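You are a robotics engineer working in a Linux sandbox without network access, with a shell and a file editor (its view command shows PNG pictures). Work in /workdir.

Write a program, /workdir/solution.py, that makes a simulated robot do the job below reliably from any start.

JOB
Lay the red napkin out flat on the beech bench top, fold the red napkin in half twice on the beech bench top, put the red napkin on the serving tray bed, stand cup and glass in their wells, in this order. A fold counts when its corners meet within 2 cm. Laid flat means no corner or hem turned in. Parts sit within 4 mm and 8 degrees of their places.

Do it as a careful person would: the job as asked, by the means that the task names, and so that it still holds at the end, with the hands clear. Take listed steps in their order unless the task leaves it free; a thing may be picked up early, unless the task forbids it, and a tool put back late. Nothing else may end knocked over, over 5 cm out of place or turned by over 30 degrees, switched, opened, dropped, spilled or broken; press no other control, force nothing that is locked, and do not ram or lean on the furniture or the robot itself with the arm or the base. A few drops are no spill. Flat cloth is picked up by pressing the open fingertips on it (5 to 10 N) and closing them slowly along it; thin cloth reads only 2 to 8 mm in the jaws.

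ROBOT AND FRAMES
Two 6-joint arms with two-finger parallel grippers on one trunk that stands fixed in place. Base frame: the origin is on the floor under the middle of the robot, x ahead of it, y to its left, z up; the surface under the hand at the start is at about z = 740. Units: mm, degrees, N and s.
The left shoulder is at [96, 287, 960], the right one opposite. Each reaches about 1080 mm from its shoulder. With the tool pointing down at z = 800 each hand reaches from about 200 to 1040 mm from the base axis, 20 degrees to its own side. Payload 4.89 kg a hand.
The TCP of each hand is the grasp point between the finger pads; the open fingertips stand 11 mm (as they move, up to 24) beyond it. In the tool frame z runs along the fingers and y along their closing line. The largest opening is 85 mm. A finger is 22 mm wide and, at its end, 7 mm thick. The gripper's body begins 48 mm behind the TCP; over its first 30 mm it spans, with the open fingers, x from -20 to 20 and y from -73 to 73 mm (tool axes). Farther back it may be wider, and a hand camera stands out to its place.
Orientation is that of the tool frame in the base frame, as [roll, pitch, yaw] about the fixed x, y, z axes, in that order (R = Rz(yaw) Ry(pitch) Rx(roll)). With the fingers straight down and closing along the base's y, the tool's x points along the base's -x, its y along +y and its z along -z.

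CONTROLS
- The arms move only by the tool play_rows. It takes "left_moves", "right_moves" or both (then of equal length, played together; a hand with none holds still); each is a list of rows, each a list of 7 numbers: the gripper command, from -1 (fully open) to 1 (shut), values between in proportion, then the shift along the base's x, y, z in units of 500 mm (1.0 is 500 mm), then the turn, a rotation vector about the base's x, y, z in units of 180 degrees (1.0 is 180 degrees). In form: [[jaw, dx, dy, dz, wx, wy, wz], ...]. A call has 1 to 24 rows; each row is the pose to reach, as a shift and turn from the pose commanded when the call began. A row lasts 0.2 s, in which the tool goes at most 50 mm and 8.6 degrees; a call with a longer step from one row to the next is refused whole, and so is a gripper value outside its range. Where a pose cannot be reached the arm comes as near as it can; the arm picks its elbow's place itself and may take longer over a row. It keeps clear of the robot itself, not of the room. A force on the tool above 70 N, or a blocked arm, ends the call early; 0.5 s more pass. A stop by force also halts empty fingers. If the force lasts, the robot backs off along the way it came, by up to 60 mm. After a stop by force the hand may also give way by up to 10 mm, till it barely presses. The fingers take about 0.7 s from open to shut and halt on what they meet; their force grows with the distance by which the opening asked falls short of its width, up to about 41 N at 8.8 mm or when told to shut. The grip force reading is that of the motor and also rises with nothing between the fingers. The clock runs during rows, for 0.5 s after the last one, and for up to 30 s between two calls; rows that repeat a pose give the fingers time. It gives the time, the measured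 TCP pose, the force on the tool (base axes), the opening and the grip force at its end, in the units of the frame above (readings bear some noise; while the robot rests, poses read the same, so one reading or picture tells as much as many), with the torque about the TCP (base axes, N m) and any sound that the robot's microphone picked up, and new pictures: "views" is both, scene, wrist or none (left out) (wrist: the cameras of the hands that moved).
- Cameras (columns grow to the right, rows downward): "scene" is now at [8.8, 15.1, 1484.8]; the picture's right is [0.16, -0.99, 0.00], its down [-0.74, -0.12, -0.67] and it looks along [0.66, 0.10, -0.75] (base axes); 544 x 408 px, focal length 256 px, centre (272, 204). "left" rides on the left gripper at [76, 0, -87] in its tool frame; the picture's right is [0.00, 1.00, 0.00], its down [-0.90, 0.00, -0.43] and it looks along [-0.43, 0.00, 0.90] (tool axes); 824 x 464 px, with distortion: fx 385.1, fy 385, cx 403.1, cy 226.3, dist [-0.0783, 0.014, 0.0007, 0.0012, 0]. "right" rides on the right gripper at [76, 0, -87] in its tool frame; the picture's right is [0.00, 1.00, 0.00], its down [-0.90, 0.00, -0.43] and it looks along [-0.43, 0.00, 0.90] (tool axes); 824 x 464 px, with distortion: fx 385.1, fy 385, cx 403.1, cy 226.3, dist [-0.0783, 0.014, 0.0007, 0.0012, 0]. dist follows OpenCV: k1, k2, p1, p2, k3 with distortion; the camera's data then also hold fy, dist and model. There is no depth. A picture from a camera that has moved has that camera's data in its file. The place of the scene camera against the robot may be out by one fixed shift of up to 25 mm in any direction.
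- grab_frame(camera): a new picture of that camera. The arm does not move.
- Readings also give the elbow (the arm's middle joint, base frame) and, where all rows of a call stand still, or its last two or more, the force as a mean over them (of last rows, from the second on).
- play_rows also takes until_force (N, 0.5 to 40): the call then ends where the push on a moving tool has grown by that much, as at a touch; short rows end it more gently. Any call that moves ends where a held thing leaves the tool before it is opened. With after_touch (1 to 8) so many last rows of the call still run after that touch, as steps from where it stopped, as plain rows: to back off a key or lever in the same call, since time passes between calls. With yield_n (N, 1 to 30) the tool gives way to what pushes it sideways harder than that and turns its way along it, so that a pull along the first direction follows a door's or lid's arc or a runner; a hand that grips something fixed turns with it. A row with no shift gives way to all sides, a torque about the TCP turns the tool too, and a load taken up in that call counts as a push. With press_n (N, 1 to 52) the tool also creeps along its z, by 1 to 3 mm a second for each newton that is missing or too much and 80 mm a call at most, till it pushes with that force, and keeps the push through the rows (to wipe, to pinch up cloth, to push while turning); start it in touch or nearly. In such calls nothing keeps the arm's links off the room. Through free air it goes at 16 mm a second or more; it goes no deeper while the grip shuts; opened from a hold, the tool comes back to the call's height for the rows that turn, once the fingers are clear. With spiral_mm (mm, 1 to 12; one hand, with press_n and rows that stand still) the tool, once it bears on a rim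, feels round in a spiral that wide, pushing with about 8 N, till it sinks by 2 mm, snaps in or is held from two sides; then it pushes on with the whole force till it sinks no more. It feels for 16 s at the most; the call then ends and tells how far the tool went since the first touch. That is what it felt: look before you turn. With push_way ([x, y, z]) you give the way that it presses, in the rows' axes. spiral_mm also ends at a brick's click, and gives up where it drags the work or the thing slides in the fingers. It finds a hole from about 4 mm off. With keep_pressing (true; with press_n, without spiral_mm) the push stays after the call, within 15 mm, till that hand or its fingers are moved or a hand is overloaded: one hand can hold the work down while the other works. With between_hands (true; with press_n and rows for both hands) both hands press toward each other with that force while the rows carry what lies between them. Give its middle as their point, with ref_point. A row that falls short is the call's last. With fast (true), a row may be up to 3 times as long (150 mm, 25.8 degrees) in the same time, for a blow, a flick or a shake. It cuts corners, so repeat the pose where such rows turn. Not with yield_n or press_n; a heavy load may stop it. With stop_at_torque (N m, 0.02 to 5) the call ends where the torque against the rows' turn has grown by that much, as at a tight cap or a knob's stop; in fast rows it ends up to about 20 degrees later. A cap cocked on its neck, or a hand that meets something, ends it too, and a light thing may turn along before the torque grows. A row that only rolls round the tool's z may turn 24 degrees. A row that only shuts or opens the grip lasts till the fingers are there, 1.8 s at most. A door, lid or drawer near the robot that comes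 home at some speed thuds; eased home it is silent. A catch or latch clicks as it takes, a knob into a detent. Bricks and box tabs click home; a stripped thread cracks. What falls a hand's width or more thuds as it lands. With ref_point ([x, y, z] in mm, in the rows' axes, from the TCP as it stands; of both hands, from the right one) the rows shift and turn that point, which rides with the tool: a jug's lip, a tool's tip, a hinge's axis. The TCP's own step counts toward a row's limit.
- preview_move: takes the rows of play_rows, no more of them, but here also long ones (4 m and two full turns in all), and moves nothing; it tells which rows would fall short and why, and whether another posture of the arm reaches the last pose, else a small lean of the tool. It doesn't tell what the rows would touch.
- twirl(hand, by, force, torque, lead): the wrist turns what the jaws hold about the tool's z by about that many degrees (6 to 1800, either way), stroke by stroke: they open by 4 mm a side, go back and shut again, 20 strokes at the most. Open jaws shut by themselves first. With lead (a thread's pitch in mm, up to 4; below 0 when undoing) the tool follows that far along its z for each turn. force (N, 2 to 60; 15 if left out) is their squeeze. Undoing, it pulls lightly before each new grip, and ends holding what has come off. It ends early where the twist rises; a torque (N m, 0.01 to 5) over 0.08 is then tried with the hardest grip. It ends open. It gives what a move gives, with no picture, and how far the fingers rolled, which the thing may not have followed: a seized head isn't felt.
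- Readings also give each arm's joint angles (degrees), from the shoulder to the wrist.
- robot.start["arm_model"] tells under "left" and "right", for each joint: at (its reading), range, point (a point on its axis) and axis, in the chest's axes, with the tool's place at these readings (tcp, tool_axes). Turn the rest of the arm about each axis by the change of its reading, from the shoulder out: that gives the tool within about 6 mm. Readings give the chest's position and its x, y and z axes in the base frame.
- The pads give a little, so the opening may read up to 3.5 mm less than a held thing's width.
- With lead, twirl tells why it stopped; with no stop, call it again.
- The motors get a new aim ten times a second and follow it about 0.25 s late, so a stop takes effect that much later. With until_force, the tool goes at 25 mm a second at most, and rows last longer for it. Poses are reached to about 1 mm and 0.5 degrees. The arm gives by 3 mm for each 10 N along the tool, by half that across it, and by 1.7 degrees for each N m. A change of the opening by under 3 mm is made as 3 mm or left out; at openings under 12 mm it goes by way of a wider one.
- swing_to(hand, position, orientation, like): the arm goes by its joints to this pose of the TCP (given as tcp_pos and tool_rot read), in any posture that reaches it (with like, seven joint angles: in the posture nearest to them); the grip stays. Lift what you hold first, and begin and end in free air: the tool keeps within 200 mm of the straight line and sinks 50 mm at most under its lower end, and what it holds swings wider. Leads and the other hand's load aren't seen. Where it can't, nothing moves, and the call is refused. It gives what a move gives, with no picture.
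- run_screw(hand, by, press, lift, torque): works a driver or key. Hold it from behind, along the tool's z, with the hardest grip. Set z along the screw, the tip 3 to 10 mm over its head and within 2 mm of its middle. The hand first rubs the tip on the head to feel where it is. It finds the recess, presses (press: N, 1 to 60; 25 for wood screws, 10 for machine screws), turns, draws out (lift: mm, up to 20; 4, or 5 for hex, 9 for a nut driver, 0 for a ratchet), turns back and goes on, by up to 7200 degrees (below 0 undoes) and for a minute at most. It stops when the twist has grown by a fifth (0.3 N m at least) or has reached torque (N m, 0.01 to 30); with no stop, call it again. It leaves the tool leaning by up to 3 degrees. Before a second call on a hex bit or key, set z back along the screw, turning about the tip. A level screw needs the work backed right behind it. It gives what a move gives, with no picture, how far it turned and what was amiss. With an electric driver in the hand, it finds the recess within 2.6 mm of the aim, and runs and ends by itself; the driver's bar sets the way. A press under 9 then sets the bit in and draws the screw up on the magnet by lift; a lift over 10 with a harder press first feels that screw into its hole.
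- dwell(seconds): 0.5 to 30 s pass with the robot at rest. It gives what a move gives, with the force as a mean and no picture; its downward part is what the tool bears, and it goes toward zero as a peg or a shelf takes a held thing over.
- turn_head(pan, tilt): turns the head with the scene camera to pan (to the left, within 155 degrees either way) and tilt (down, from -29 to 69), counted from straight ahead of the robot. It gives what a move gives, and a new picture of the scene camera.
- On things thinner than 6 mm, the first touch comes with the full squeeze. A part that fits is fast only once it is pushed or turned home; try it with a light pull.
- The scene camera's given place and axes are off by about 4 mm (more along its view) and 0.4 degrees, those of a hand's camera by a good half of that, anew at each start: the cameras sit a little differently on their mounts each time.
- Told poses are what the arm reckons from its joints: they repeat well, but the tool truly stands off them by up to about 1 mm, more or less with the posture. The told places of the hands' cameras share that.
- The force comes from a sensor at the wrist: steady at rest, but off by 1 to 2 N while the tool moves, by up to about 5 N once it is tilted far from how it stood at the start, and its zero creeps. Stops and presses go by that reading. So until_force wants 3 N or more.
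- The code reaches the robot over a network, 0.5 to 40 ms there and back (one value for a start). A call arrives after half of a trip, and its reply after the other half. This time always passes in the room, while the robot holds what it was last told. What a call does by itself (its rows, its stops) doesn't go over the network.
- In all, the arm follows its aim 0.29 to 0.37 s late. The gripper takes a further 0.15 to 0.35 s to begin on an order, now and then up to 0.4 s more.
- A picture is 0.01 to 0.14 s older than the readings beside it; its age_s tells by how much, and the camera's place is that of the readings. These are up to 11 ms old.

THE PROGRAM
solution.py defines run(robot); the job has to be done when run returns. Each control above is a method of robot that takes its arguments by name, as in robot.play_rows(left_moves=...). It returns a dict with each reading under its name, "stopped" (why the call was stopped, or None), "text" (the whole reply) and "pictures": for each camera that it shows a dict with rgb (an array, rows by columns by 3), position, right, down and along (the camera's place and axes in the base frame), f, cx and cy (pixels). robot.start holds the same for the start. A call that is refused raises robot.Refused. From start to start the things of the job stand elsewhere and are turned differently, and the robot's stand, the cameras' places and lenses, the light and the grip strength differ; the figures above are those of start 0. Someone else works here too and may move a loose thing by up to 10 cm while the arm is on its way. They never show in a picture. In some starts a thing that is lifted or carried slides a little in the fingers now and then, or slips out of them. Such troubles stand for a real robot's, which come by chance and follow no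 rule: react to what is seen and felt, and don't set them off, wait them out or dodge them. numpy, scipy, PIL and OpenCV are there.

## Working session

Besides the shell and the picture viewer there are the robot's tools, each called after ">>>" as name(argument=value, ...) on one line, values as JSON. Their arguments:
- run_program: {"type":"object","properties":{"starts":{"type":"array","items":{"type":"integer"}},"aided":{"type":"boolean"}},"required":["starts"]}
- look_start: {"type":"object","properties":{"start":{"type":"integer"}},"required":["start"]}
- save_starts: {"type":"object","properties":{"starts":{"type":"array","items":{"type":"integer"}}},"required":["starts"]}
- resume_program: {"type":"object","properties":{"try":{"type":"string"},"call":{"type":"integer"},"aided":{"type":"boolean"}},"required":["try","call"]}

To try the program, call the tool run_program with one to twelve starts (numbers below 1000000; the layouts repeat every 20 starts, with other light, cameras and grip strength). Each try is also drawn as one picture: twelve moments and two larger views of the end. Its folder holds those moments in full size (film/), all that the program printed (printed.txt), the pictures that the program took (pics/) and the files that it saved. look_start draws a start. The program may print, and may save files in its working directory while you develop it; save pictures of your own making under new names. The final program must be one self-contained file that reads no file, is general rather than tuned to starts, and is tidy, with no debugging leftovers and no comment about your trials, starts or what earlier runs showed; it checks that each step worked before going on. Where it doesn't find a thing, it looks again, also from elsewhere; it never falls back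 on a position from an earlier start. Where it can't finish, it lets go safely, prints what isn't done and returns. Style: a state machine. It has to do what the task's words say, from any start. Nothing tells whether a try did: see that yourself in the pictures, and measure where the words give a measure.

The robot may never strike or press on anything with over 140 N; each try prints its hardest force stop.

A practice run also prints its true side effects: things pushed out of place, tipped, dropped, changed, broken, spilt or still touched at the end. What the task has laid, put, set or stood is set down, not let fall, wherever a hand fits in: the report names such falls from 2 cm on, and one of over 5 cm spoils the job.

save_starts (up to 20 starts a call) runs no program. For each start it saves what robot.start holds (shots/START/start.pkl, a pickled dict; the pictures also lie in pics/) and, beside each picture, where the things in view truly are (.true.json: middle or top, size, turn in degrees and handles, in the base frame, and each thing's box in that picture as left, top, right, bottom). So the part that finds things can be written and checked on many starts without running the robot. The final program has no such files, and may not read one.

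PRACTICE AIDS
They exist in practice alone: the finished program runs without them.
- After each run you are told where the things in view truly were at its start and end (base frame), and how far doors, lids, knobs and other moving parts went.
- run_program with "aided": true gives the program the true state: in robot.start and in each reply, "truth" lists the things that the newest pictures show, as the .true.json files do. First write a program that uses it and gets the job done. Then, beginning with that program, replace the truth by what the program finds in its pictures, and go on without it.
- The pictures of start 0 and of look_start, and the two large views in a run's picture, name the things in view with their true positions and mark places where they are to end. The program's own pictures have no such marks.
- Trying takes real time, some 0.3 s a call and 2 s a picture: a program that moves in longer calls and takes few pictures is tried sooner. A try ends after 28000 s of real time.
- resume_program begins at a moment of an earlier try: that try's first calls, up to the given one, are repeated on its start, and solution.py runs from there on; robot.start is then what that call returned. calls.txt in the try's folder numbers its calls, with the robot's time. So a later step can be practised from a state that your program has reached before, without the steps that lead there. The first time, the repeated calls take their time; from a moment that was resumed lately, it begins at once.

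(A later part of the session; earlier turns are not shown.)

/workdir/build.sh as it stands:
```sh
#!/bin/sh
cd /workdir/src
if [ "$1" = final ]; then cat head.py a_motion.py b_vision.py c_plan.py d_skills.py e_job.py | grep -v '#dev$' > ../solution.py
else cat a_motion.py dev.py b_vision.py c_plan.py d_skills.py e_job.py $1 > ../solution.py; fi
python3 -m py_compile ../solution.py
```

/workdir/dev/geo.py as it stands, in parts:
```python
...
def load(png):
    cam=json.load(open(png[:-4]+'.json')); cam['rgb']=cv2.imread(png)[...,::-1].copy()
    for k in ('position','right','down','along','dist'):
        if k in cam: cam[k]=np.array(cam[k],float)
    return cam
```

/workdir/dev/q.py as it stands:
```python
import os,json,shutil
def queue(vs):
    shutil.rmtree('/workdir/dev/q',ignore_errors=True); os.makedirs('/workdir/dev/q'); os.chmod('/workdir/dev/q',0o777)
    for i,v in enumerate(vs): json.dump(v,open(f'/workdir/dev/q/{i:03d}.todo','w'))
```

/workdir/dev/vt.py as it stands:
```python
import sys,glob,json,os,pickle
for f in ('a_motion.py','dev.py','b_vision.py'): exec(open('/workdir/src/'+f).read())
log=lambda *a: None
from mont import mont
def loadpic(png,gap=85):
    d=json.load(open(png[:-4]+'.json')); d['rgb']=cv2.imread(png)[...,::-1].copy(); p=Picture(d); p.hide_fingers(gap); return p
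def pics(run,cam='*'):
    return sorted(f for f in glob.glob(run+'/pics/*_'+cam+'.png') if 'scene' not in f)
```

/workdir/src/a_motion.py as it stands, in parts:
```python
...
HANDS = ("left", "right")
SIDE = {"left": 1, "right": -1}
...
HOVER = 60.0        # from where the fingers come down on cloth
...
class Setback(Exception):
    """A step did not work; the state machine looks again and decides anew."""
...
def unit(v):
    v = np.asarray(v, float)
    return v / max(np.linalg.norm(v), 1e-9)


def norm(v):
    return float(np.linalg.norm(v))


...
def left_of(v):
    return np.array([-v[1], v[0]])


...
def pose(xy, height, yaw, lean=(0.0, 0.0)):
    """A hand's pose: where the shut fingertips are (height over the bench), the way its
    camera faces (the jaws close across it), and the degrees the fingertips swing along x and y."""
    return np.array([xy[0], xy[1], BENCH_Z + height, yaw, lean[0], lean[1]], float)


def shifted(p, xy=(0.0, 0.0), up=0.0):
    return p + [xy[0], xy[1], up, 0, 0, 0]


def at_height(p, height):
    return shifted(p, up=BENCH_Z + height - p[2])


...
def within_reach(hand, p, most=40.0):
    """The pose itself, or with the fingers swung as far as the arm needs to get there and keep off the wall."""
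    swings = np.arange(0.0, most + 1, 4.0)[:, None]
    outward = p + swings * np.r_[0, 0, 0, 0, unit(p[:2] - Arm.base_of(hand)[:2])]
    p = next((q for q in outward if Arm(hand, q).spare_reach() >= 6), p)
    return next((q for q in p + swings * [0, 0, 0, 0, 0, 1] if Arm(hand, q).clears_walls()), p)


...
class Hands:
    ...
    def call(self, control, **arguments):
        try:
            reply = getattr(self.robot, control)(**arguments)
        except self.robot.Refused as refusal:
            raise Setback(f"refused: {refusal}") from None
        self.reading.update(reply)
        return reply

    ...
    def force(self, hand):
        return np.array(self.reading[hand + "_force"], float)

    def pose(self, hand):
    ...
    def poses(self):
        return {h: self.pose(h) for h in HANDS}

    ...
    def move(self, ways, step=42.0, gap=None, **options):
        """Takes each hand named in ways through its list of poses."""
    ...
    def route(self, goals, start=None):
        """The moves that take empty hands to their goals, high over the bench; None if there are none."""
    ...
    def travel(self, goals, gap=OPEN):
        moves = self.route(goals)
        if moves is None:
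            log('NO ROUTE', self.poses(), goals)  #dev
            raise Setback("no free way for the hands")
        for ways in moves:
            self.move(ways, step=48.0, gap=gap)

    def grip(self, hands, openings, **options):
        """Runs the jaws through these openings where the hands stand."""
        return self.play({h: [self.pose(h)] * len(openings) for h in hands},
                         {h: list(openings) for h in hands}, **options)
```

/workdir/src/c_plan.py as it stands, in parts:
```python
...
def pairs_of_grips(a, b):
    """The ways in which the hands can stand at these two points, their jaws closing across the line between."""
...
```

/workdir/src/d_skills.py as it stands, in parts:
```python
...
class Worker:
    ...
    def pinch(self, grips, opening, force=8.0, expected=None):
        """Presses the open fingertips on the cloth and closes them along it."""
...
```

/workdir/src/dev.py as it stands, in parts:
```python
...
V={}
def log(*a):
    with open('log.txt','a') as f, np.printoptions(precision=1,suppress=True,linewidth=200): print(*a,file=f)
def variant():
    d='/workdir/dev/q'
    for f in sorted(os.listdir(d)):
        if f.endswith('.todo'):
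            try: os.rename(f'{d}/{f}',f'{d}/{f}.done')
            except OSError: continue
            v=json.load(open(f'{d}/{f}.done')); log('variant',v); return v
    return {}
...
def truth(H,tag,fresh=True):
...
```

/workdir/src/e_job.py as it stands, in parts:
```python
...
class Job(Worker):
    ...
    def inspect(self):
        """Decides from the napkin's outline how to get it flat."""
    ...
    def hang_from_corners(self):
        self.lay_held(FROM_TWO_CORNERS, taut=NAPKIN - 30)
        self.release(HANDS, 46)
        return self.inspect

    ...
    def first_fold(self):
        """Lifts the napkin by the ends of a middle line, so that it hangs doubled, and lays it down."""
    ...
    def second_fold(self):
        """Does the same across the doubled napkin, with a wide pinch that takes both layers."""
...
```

```bash
cd /workdir; grep -n "^== " runs/053_start14/log.txt | tail -14 | xargs; grep grab_frame runs/053_start14/calls.txt | tail -32 | awk '{print $1,$2,$4,$5}' | xargs | cut -c1-1500; ls runs/053_start14/pics/*.png | tail -32 | xargs -n1 basename | xargs; grep "T inspected" runs/053_start14/log.txt | cut -c1-170
```

```text
113:== square_up 370.9 115:== inspect 383.1 118:== first_fold 388.1 122:== check_first_fold 416.7 125:== second_fold 421.1 129:== check_second_fold 450.7 132:== serve_napkin 456.9 136:== recover 459.5 137:== survey 460.9 140:== prepare 467.3 141:== clear_workplace 467.3 142:== check_second_fold 467.3 145:== serve_napkin 470.7 149:== recover 473.5
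146 281.9 grab_frame 148 287.0 grab_frame 152 292.9 grab_frame 154 296.9 grab_frame 157 306.8 grab_frame 162 318.0 grab_frame 167 328.3 grab_frame 169 330.3 grab_frame 171 333.9 grab_frame 173 339.8 grab_frame 178 354.7 grab_frame 183 365.0 grab_frame 185 367.0 grab_frame 187 370.9 grab_frame 189 377.2 grab_frame 195 386.1 grab_frame 197 388.1 grab_frame 199 394.1 grab_frame 204 410.4 grab_frame 209 419.1 grab_frame 211 421.1 grab_frame 213 426.2 grab_frame 218 444.1 grab_frame 223 455.1 grab_frame 225 456.9 grab_frame 227 459.6 grab_frame 230 465.3 grab_frame 231 465.3 grab_frame 233 467.4 grab_frame 234 467.4 grab_frame 236 470.7 grab_frame 238 473.5 grab_frame
175_scene.png 177_scene.png 181_right.png 183_right.png 187_right.png 192_scene.png 197_right.png 199_right.png 201_right.png 204_right.png 209_scene.png 214_right.png 216_right.png 218_right.png 221_right.png 227_right.png 229_right.png 231_right.png 237_scene.png 242_right.png 244_right.png 246_right.png 252_scene.png 257_right.png 259_right.png 261_left.png 264_left.png 265_right.png 267_left.png 268_right.png 271_right.png 273_left.png
T inspected t 175.9 [[661, -221, 741], [795, -369, 758], [734, -283, 753], [856, -301, 749]] open 0.36 top 778.0 pairs [ 91.8  96.5 210.9]
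T inspected t 198.5 [[654, -222, 741], [796, -369, 758], [731, -275, 751], [859, -302, 748]] open 0.36 top 778.0 pairs [ 92.5  94.  220.2]
T inspected t 296.9 [[758, -274, 756], [768, 57, 756], [431, 106, 741], [417, -251, 741]] open 0.97 top 760.0 pairs [331.2 340.9 501.6]
T inspected t 333.9 [[694, -331, 749], [683, 12, 753], [342, 33, 741], [351, -322, 742]] open 1.0 top 753.0 pairs [341.9 343.2 506.4]
T inspected t 370.9 [[750, -305, 757], [747, 30, 755], [402, 54, 741], [409, -305, 741]] open 0.98 top 760.0 pairs [335.  341.4 500.2]
T inspected t 388.1 [[755, -308, 751], [753, 37, 753], [404, 52, 741], [405, -307, 741]] open 1.0 top 756.0 pairs [345.  349.5 502.9]
```

```bash
cd /workdir; python3 - <<'E'
import cv2,numpy as np
d='runs/053_start14/pics/'
ims=[cv2.imread(d+f) for f in ('204_right.png','221_right.png','216_right.png','231_right.png')]
cv2.imwrite('dev/m.png',np.vstack([np.hstack(ims[:2]),np.hstack(ims[2:])]))
E
```

```text
(no output)
```

View /workdir/dev/m.png

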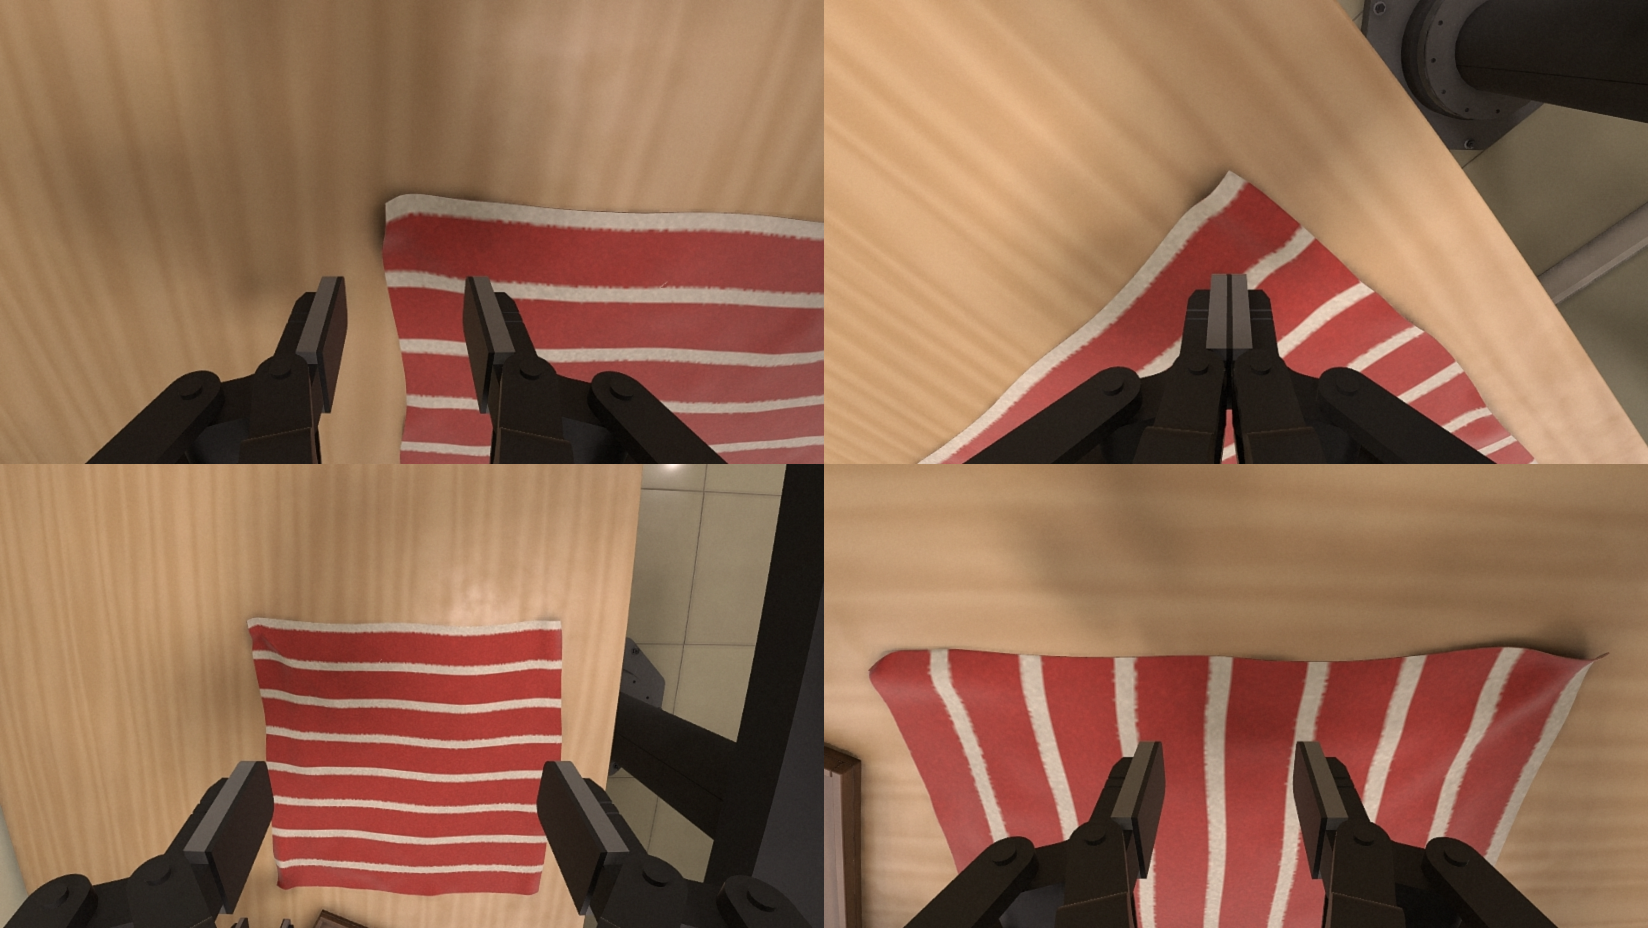

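```bash
cd /workdir; for r in 028 030; do echo "## $r"; grep "variant\|sides\|^pulled" runs/${r}_start9/log.txt | cut -c1-200; done; for r in 020 029 031; do echo "## $r"; grep "^T\|^stretch" runs/${r}_start9/log.txt | cut -c1-170; done; python3 - <<'E'
import json,glob
for g in glob.glob('/workdir/shots/9/pics/*scene.true.json'):
    t=json.load(open(g)); t=t['things'] if isinstance(t,dict) else t
    print([x for x in t if x['name']=='red napkin'])
E
```

```text
## 028
variant {'d1': 1, 'tilt': 20, 'path': [[30, 190, 0], [130, 135, 0], [245, 28, 1], [270, 10, 1]], 'stretch': [5, 5, 4, 3]}
## 030
variant {'d1': 1, 'tilt': 20, 'path': [[30, 190, 0], [100, 140, 0], [205, 28, 1], [230, 10, 1]], 'pulls': [10, 8]}
    sides 341 347 338 355 diag 496 481
pulled t 95.3 | l [799.0, 257.1, 741.1, 50.2, -0.2, 0.1] F[-0.9, -1.1, 4.8] gap 0.0 ff 34.1 | r [522.2, -77.4, 741.8, 50.4, 0.4, 0.2] F[1.0, 0.9, 2.8] gap 0.0 ff 29.7
    sides 356 351 346 357 diag 498 499
    sides 355 350 345 355 diag 497 496
pulled t 101.4 | l [810.7, 261.5, 741.1, 49.3, 0.1, 0.1] F[-0.9, -0.7, 3.2] gap 0.0 ff 33.7 | r [518.8, -78.0, 741.8, 49.4, -0.2, 0.1] F[1.0, 0.4, 3.0] gap 0.0 ff 30.4
    sides 359 351 350 357 diag 498 504
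    sides 356 351 349 356 diag 498 501
## 020
T start t 86.2 [[473, 258, 741], [814, 275, 741], [844, -71, 741], [507, -95, 741]] open 0.96 top 755.0 pairs [337.9 341.4 495.9]
T hang t 103.6 [[495, -53, 781], [841, 11, 790], [848, 19, 805], [511, -45, 776]] open 0.12 top 957.0 pairs [ 18.4  18.6 361.1]
T dwelt t 110.1 [[493, -43, 780], [839, 18, 792], [847, 26, 806], [510, -36, 775]] open 0.12 top 958.0 pairs [ 18.   19.1 361.6]
T shaken z t 111.1 [[487, -50, 852], [830, 20, 841], [839, 27, 856], [502, -40, 848]] open 0.12 top 1024.0 pairs [ 18.5  18.8 360.3]
## 029
T start t 86.2 [[473, 258, 741], [814, 275, 741], [844, -71, 741], [507, -95, 741]] open 0.96 top 755.0 pairs [337.9 341.4 495.9]
T hang t 108.0 [[471, 192, 780], [821, 220, 776], [829, 215, 782], [488, 198, 777]] open 0.09 top 954.0 pairs [ 11.2  18.3 358.7]
stretch t 110.6 | l [810.9, 210.1, 939.4, 3.9, 0.1, -0.2] F[-0.2, 0.0, -0.2] gap 1.6 ff 41.7 | r [494.1, 192.1, 940.2, 3.2, 0.1, 0.1] F[0.4, -0.5, 0.0] gap 1.9 ff 42.1
T stretched t 110.6 [[472, 191, 780], [822, 217, 776], [830, 215, 782], [488, 197, 776]] open 0.09 top 954.0 pairs [ 10.2  17.5 358.8]
stretch t 114.1 | l [813.7, 210.9, 939.3, 3.9, 0.1, -0.2] F[-0.5, 0.4, -0.5] gap 1.6 ff 41.6 | r [492.2, 191.4, 940.4, 3.2, 0.1, 0.1] F[0.3, -0.3, 0.2] gap 1.9 ff 41.9
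T stretched t 114.1 [[474, 184, 780], [822, 218, 775], [830, 214, 782], [489, 190, 776]] open 0.08 top 954.0 pairs [ 11.4  16.6 357.3]
stretch t 116.7 | l [815.2, 211.2, 939.5, 3.9, 0.1, -0.2] F[-1.4, 0.1, -0.2] gap 1.6 ff 41.5 | r [490.1, 191.9, 940.4, 3.2, 0.1, 0.1] F[1.1, -0.1, -0.2] gap 1.9 ff 42.5
T stretched t 116.7 [[476, 182, 781], [822, 218, 775], [829, 215, 783], [492, 190, 775]] open 0.08 top 954.0 pairs [ 11.   18.9 354.5]
stretch t 119.2 | l [816.3, 210.6, 939.1, 3.9, -0.1, -0.2] F[-3.2, 0.2, -0.2] gap 1.6 ff 41.9 | r [489.1, 191.3, 940.3, 3.2, 0.2, 0.1] F[3.6, 0.1, 0.3] gap 1.9 ff 41.6
T stretched t 119.2 [[476, 178, 781], [821, 218, 775], [827, 214, 784], [494, 186, 775]] open 0.07 top 954.0 pairs [ 11.5  20.6 352.9]
## 031
T hang t 122.1 [[492, -51, 783], [839, 3, 773], [843, 5, 781], [500, -47, 779]] open 0.1 top 954.0 pairs [  9.2   9.8 355.4]
T held t 125.8 [[483, 44, 741], [842, 73, 743], [845, 69, 743], [493, 38, 743]] open 0.52 top 763.0 pairs [  5.   11.8 362.9]
T off t 129.4 [[483, 44, 741], [842, 73, 743], [845, 69, 743], [493, 38, 743]] open 0.52 top 755.0 pairs [  5.   11.8 362.9]
[{'name': 'red napkin', 'centre': [718.0, -240.0, 748.0], 'corners': [[607.0, -152.0, 755.0], [678.0, -362.0, 769.0], [882.0, -241.0, 745.0], [856.0, -164.0, 753.0]], 'top_z': 780.0, 'own_corners': [[676.0, -117.0, 741.0], [771.0, -291.0, 758.0], [730.0, -193.0, 755.0], [845.0, -234.0, 749.0]], 'lies_open': 0.36, 'box': [363, 150, 439, 209]}]
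```

```bash
cd /workdir/dev; HALF=180 PX=400 COLS=3 python3 sn.py 053 inspected 1:0 3:0 6:0 9:0 13:0 18:0; grep -A12 "def run" e4.py | cut -c1-190 | head -16
```

```text
def run(robot):
    b=Bot(robot); b.frame('scene')
    oc=corners(b)[:,:2]
    A,B=oc[0],oc[3]; h=unit(A-B); nrm=np.array([h[1],-h[0]])
    if (oc.mean(0)-A)@nrm<0: nrm=-nrm
    yaw=ang(h)-90
    pinch2(b,{'left':(A-h*16+nrm*12,down(yaw-90)),'right':(B+h*16+nrm*12,down(yaw+90))},views='wrist'); T(b,'pinched')
    L,R=b.pos('left'),b.pos('right'); w=np.linalg.norm(L-R)/2; log('w',w)
    y0=80
    route(b,{'left':[(L+[0,0,150],b.rot('left')),([700,y0+w,1120],down(-90))],'right':[(R+[0,0,150],b.rot('right')),([700,y0-w,1120],down(90))]},hold=3,views='both'); b.show('hang'); T(b,'ha
    path=[(800,1100),(790,1060),(480,785),(450,770)]
    route(b,{h:[([x,y0+s*w,z],down(-90*s)) for x,z in path] for h,s in (('left',1),('right',-1))},step=35,views='both'); b.show('laid'); T(b,'laid')
    L,R=b.pos('left'),b.pos('right')
```

View /workdir/dev/m.png

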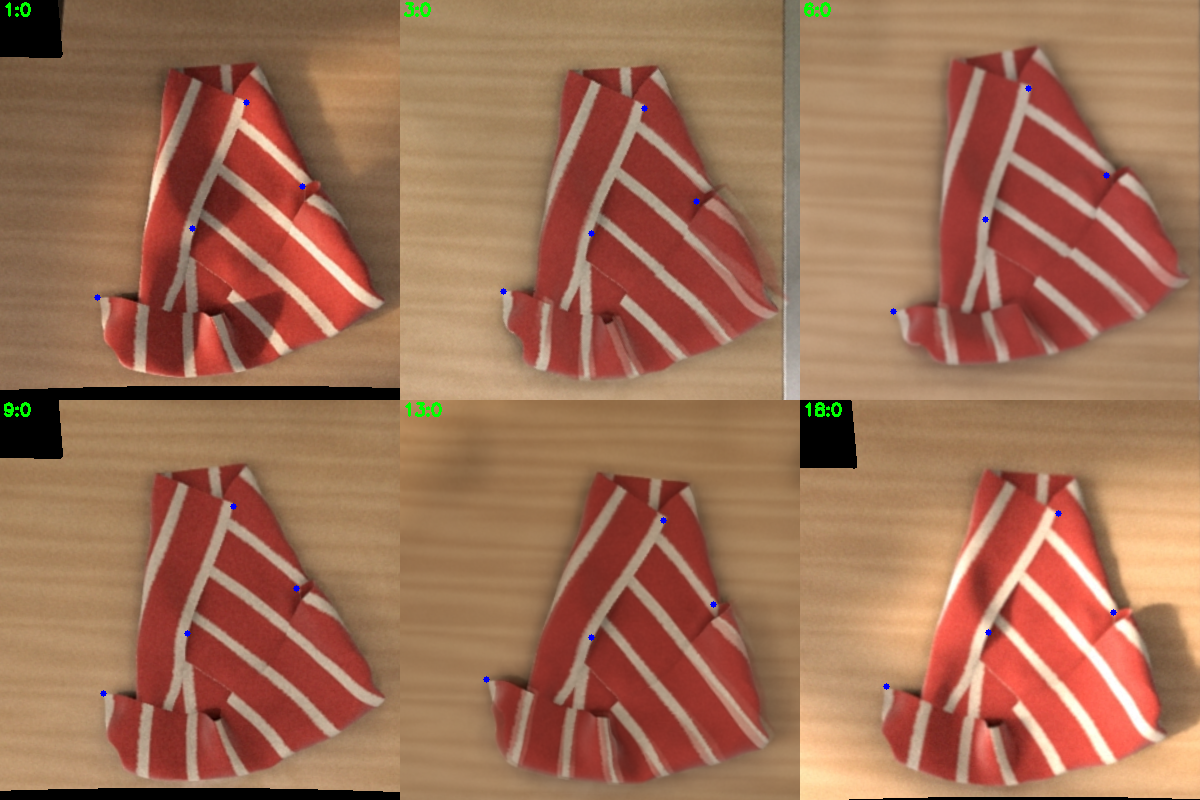

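```bash
cd /workdir; for s in 2 3 5 11 14 16; do echo "## $s"; awk '/^== first_fold/{f=1} /^== serve_napkin/{f=0} f' runs/053_start$s/log.txt | grep "^T \|^pinched\|^stretched" | sed 's/F\[[^]]*\]//g; s/ff [0-9.-]*//g; s/open.*//; s/, /,/g' | cut -c1-170; grep "T inspected" runs/053_start$s/log.txt | tail -1 | sed 's/open.*//; s/, /,/g'; done
```

```text
## 2
pinched t 332.1 | l [465.9,-1.0,740.9,-2.1,-0.0,-0.0]  gap 3.2  | r [777.2,-13.5,741.2,177.7,0.4,-0.1]  gap 2.4 
T hang t 337.3 [[814,-165,790],[462,-161,790],[448,-153,797],[798,-143,786]] 
T FOLD1 t 348.0 [[818,-78,746],[461,-78,743],[447,-69,741],[802,-72,741]] 
pinched t 364.8 | l [625.1,75.5,742.1,-87.6,-0.0,0.2]  gap 7.6  | r [631.0,-44.8,741.6,92.3,0.0,-0.2]  gap 5.2 
T hang t 370.3 [[823,-111,796],[796,-91,805],[797,-81,789],[814,-95,794]] 
T FOLD2 t 383.0 [[690,-109,745],[669,-88,741],[681,-78,741],[691,-91,741]] 
T inspected t 313.3 [[792,-192,747],[434,-172,741],[445,173,747],[799,165,743]] 
## 3
pinched t 331.4 | l [477.1,-83.9,741.2,-2.6,0.1,-0.2]  gap 2.0  | r [800.3,-96.3,741.2,177.5,0.2,-0.2]  gap 2.0 
T hang t 336.9 [[760,-318,790],[751,-270,798],[421,-197,788],[432,-203,785]] 
stretched from 321 to 329 t 337.9 | l [429.3,-200.7,950.0,-14.9,-0.1,-0.1]  gap 2.0  | r [746.7,-287.0,949.7,165.3,-0.3,0.3]  gap 2.0 
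T FOLD1 t 348.1 [[788,-227,750],[772,-200,740],[440,-124,745],[448,-137,741]] 
pinched t 364.5 | l [648.5,-23.0,741.3,-102.0,0.3,0.1]  gap 5.9  | r [624.3,-135.8,741.8,77.7,0.5,0.3]  gap 2.3 
T hang t 370.1 [[817,-226,804],[792,-198,805],[777,-163,781],[790,-181,794]] 
T FOLD2 t 382.2 [[676,-224,748],[663,-192,740],[687,-157,741],[666,-177,741]] 
T inspected t 317.1 [[816,-275,745],[820,69,752],[475,96,741],[465,-262,741]] 
## 5
pinched t 361.7 | l [449.7,11.7,741.2,-1.6,-0.0,-0.1]  gap 5.1  | r [774.2,4.2,740.8,178.4,0.3,0.4]  gap 2.1 
T hang t 367.2 [[791,-179,790],[438,-180,786],[422,-168,799],[772,-154,797]] 
T FOLD1 t 377.8 [[793,-99,741],[434,-100,741],[419,-74,741],[763,-76,740]] 
pinched t 395.4 | l [605.8,61.0,742.0,-86.0,0.1,-0.2]  gap 8.1  | r [614.1,-55.9,741.3,94.0,0.5,0.1]  gap 3.6 
T hang t 400.9 [[435,-108,792],[424,-91,796],[424,-65,782],[423,-76,798]] 
T FOLD2 t 415.6 [[553,-106,746],[546,-85,742],[535,-60,741],[559,-68,748]] 
T inspected t 344.0 [[791,-173,742],[435,-163,741],[444,191,751],[793,174,753]] 
## 11
pinched t 424.2 | l [767.2,-144.7,741.3,-179.2,0.1,0.1]  gap 4.3  | r [442.7,-148.5,741.7,0.4,0.3,-0.1]  gap 2.0 
T hang t 429.4 [[690,-171,792],[338,-172,797],[328,-191,794],[672,-214,788]] 
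T FOLD1 t 440.0 [[694,-103,746],[346,-90,741],[332,-121,741],[679,-123,755]] 
pinched t 457.9 | l [507.2,37.2,741.6,-87.8,0.4,0.1]  gap 2.7  | r [512.3,-92.0,742.7,91.9,0.6,0.1]  gap 5.5 
T hang t 464.2 [[782,-233,793],[773,-207,789],[760,-227,791],[792,-249,812]] 
T FOLD2 t 477.6 [[650,-236,745],[650,-214,745],[648,-230,745],[632,-252,749]] 
T inspected t 405.0 [[783,31,748],[434,23,751],[434,-328,741],[787,-320,742]] 
## 14
pinched t 405.0 | l [408.1,-127.4,740.9,-0.9,0.3,-0.2]  gap 2.3  | r [736.9,-132.6,741.3,178.9,0.6,-0.0]  gap 2.0 
T hang t 410.3 [[700,-349,789],[695,-305,797],[363,-233,786],[370,-242,786]] 
T FOLD1 t 421.1 [[728,-265,749],[712,-241,740],[381,-175,744],[387,-178,743]] 
pinched t 438.5 | l [585.8,-66.3,741.0,-101.7,0.5,-0.2]  gap 2.9  | r [562.3,-183.3,742.2,78.7,0.2,0.2]  gap 6.0 
T hang t 444.0 [[749,-256,802],[730,-230,801],[721,-221,779],[729,-224,797]] 
T FOLD2 t 456.9 [[611,-254,749],[613,-236,741],[629,-220,741],[608,-221,741]] 
T inspected t 388.1 [[755,-308,751],[753,37,753],[404,52,741],[405,-307,741]] 
## 16
pinched t 340.8 | l [478.9,-26.2,741.6,-0.0,0.2,-0.3]  gap 2.1  | r [807.8,-26.6,741.4,179.6,0.2,-0.3]  gap 2.1 
T hang t 345.9 [[816,-173,791],[805,-121,800],[461,-146,785],[473,-146,785]] 
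T FOLD1 t 356.5 [[819,-81,745],[804,-51,741],[459,-78,746],[471,-83,741]] 
pinched t 373.5 | l [633.2,75.8,742.0,-86.9,0.2,-0.2]  gap 2.9  | r [637.9,-43.8,742.4,92.8,0.3,0.2]  gap 6.5 
T hang t 379.0 [[833,-147,800],[805,-112,795],[791,-127,795],[801,-128,808]] 
T FOLD2 t 391.9 [[683,-145,751],[688,-122,741],[686,-123,741],[675,-127,742]] 
T inspected t 328.0 [[823,-207,752],[816,135,760],[472,153,741],[473,-207,741]] 
```

```bash
cd /workdir/src; cat > x_base.py <<'E'


class Exp(Job):
    def oc(self,tag):
        oc=truth(self.hands,tag); d=lambda i,j: round(norm(oc[i]-oc[j]))
        log('Q',tag,d(0,1),d(1,2),d(2,3),d(3,0),'diag',d(0,2),d(1,3),'z',(oc[:,2]-740).astype(int).tolist()); return oc
    def upto(self,state,stops):
        for _ in range(30):
            if state.__name__ in stops: return state
            log('==',state.__name__,self.hands.reading['time_s'])
            try: state=state()
            except Setback as e:
                log('SETBACK',e); self.nset+=1
                if self.nset>4: raise
                state=self.recover
        raise Setback('loop')
    def quick(self):
        self.upto(self.survey,('inspect',))
        oc=self.oc('heap')[:,:2]; A,B=oc[0],oc[3]; h=unit(A-B); n=left_of(h)
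        if (oc.mean(0)-A)@n<0: n=-n
        a,b=A-h*16+n*12,B+h*16+n*12
        for g in pairs_of_grips(a,b):
            if self.hands.route({k:at_height(p,HOVER) for k,p in g.items()}) is not None: break
        self.hands.travel({k:at_height(p,HOVER) for k,p in g.items()},gap=40)
        self.pinch({k:shifted(p,up=0) for k,p in g.items()},40)
        P=self.hands.poses(); w=unit(P['left'][:2]-P['right'][:2]); s=(300-norm(P['left'][:2]-P['right'][:2]))/2
        self.hands.move({k:[within_reach(k,at_height(p,100)),within_reach(k,at_height(shifted(p,SIDE[k]*w*s),150))] for k,p in P.items()},step=30)
        self.hang_from_corners()
    def run(self):
        self.nset=0
        try: self.experiment()
        except Setback as e: log('SETBACK',e,'END')
    def pull(self,a,b,force,hold,press=10,most=40):
        hands=self.hands
        for grips in pairs_of_grips(a,b):
            hover={h:at_height(p,HOVER) for h,p in grips.items()}
            if hands.route(hover) is None: continue
            hands.travel(hover,gap=0.0)
            hands.move({h:[at_height(p,4)] for h,p in grips.items()},step=25.0)
            hands.grip(HANDS,[0]*5,press_n=press)
            w=unit(grips['left'][:2]-grips['right'][:2]); out=[]
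            for k in range(most//5):
                hands.move({h:[shifted(p,SIDE[h]*w*2.5)] for h,p in hands.poses().items()},step=2.5,press_n=press)
                f=(hands.force('right')[:2]-hands.force('left')[:2])@w/2; out.append(round(f,1))
                if f>force: break
            log('pulled',out,round(norm(hands.pose('left')[:2]-hands.pose('right')[:2])-norm(a-b)))
            if hold: hands.call('dwell',seconds=hold)
            hands.move({h:[at_height(p,HOVER)] for h,p in hands.poses().items()})
            return
        log('no grips')
def run(robot):
    V.update(variant()); Exp(robot).run()
E
cat > x_i1.py <<'E'
def experiment(self):
    self.quick(); st=self.inspect
    for _ in range(3):
        st=self.upto(st,('relay','square_up','first_fold','pick_tip'))
        if st.__name__!='relay' or self.relays>=2: break
        st=st()
    oc=self.oc('flat')[:,:2]
    if V.get('wait'): self.hands.call('dwell',seconds=30); self.hands.call('dwell',seconds=30)
    for line in V.get('lines',[]):
        oc=self.oc('before')[:,:2]
        a,b={'13':(oc[1],oc[3]),'02':(oc[0],oc[2]),'a':((oc[0]+oc[1])/2,(oc[0]+oc[3])/2),'b':((oc[2]+oc[1])/2,(oc[2]+oc[3])/2)}[line]
        u=unit(a-b); self.pull(a-28*u,b+28*u,V['force'],V['hold'])
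    self.inspect(); self.oc('ironed')
    st=self.first_fold()
    if st.__name__=='check_first_fold':
        st(); self.second_fold()()
Exp.experiment=experiment
E
cd ..; ./build.sh "x_base.py x_i1.py" && cd dev && python3 -c "
from q import queue
b={'taut1':328}
queue([b,{**b,'wait':1}]+[{**b,'lines':l,'force':f,'hold':h} for l,f,h in [(['13'],2,0),(['13'],5,0),(['13'],5,25),(['13'],8,5),(['13','a','b'],2,0),(['13','a','b'],5,0),(['13','a','b'],5,15),(['13','a','b','13'],8,5),(['13','02','13'],5,2),(['a','b','13'],5,2)]])"
```

```text
(no output)
```

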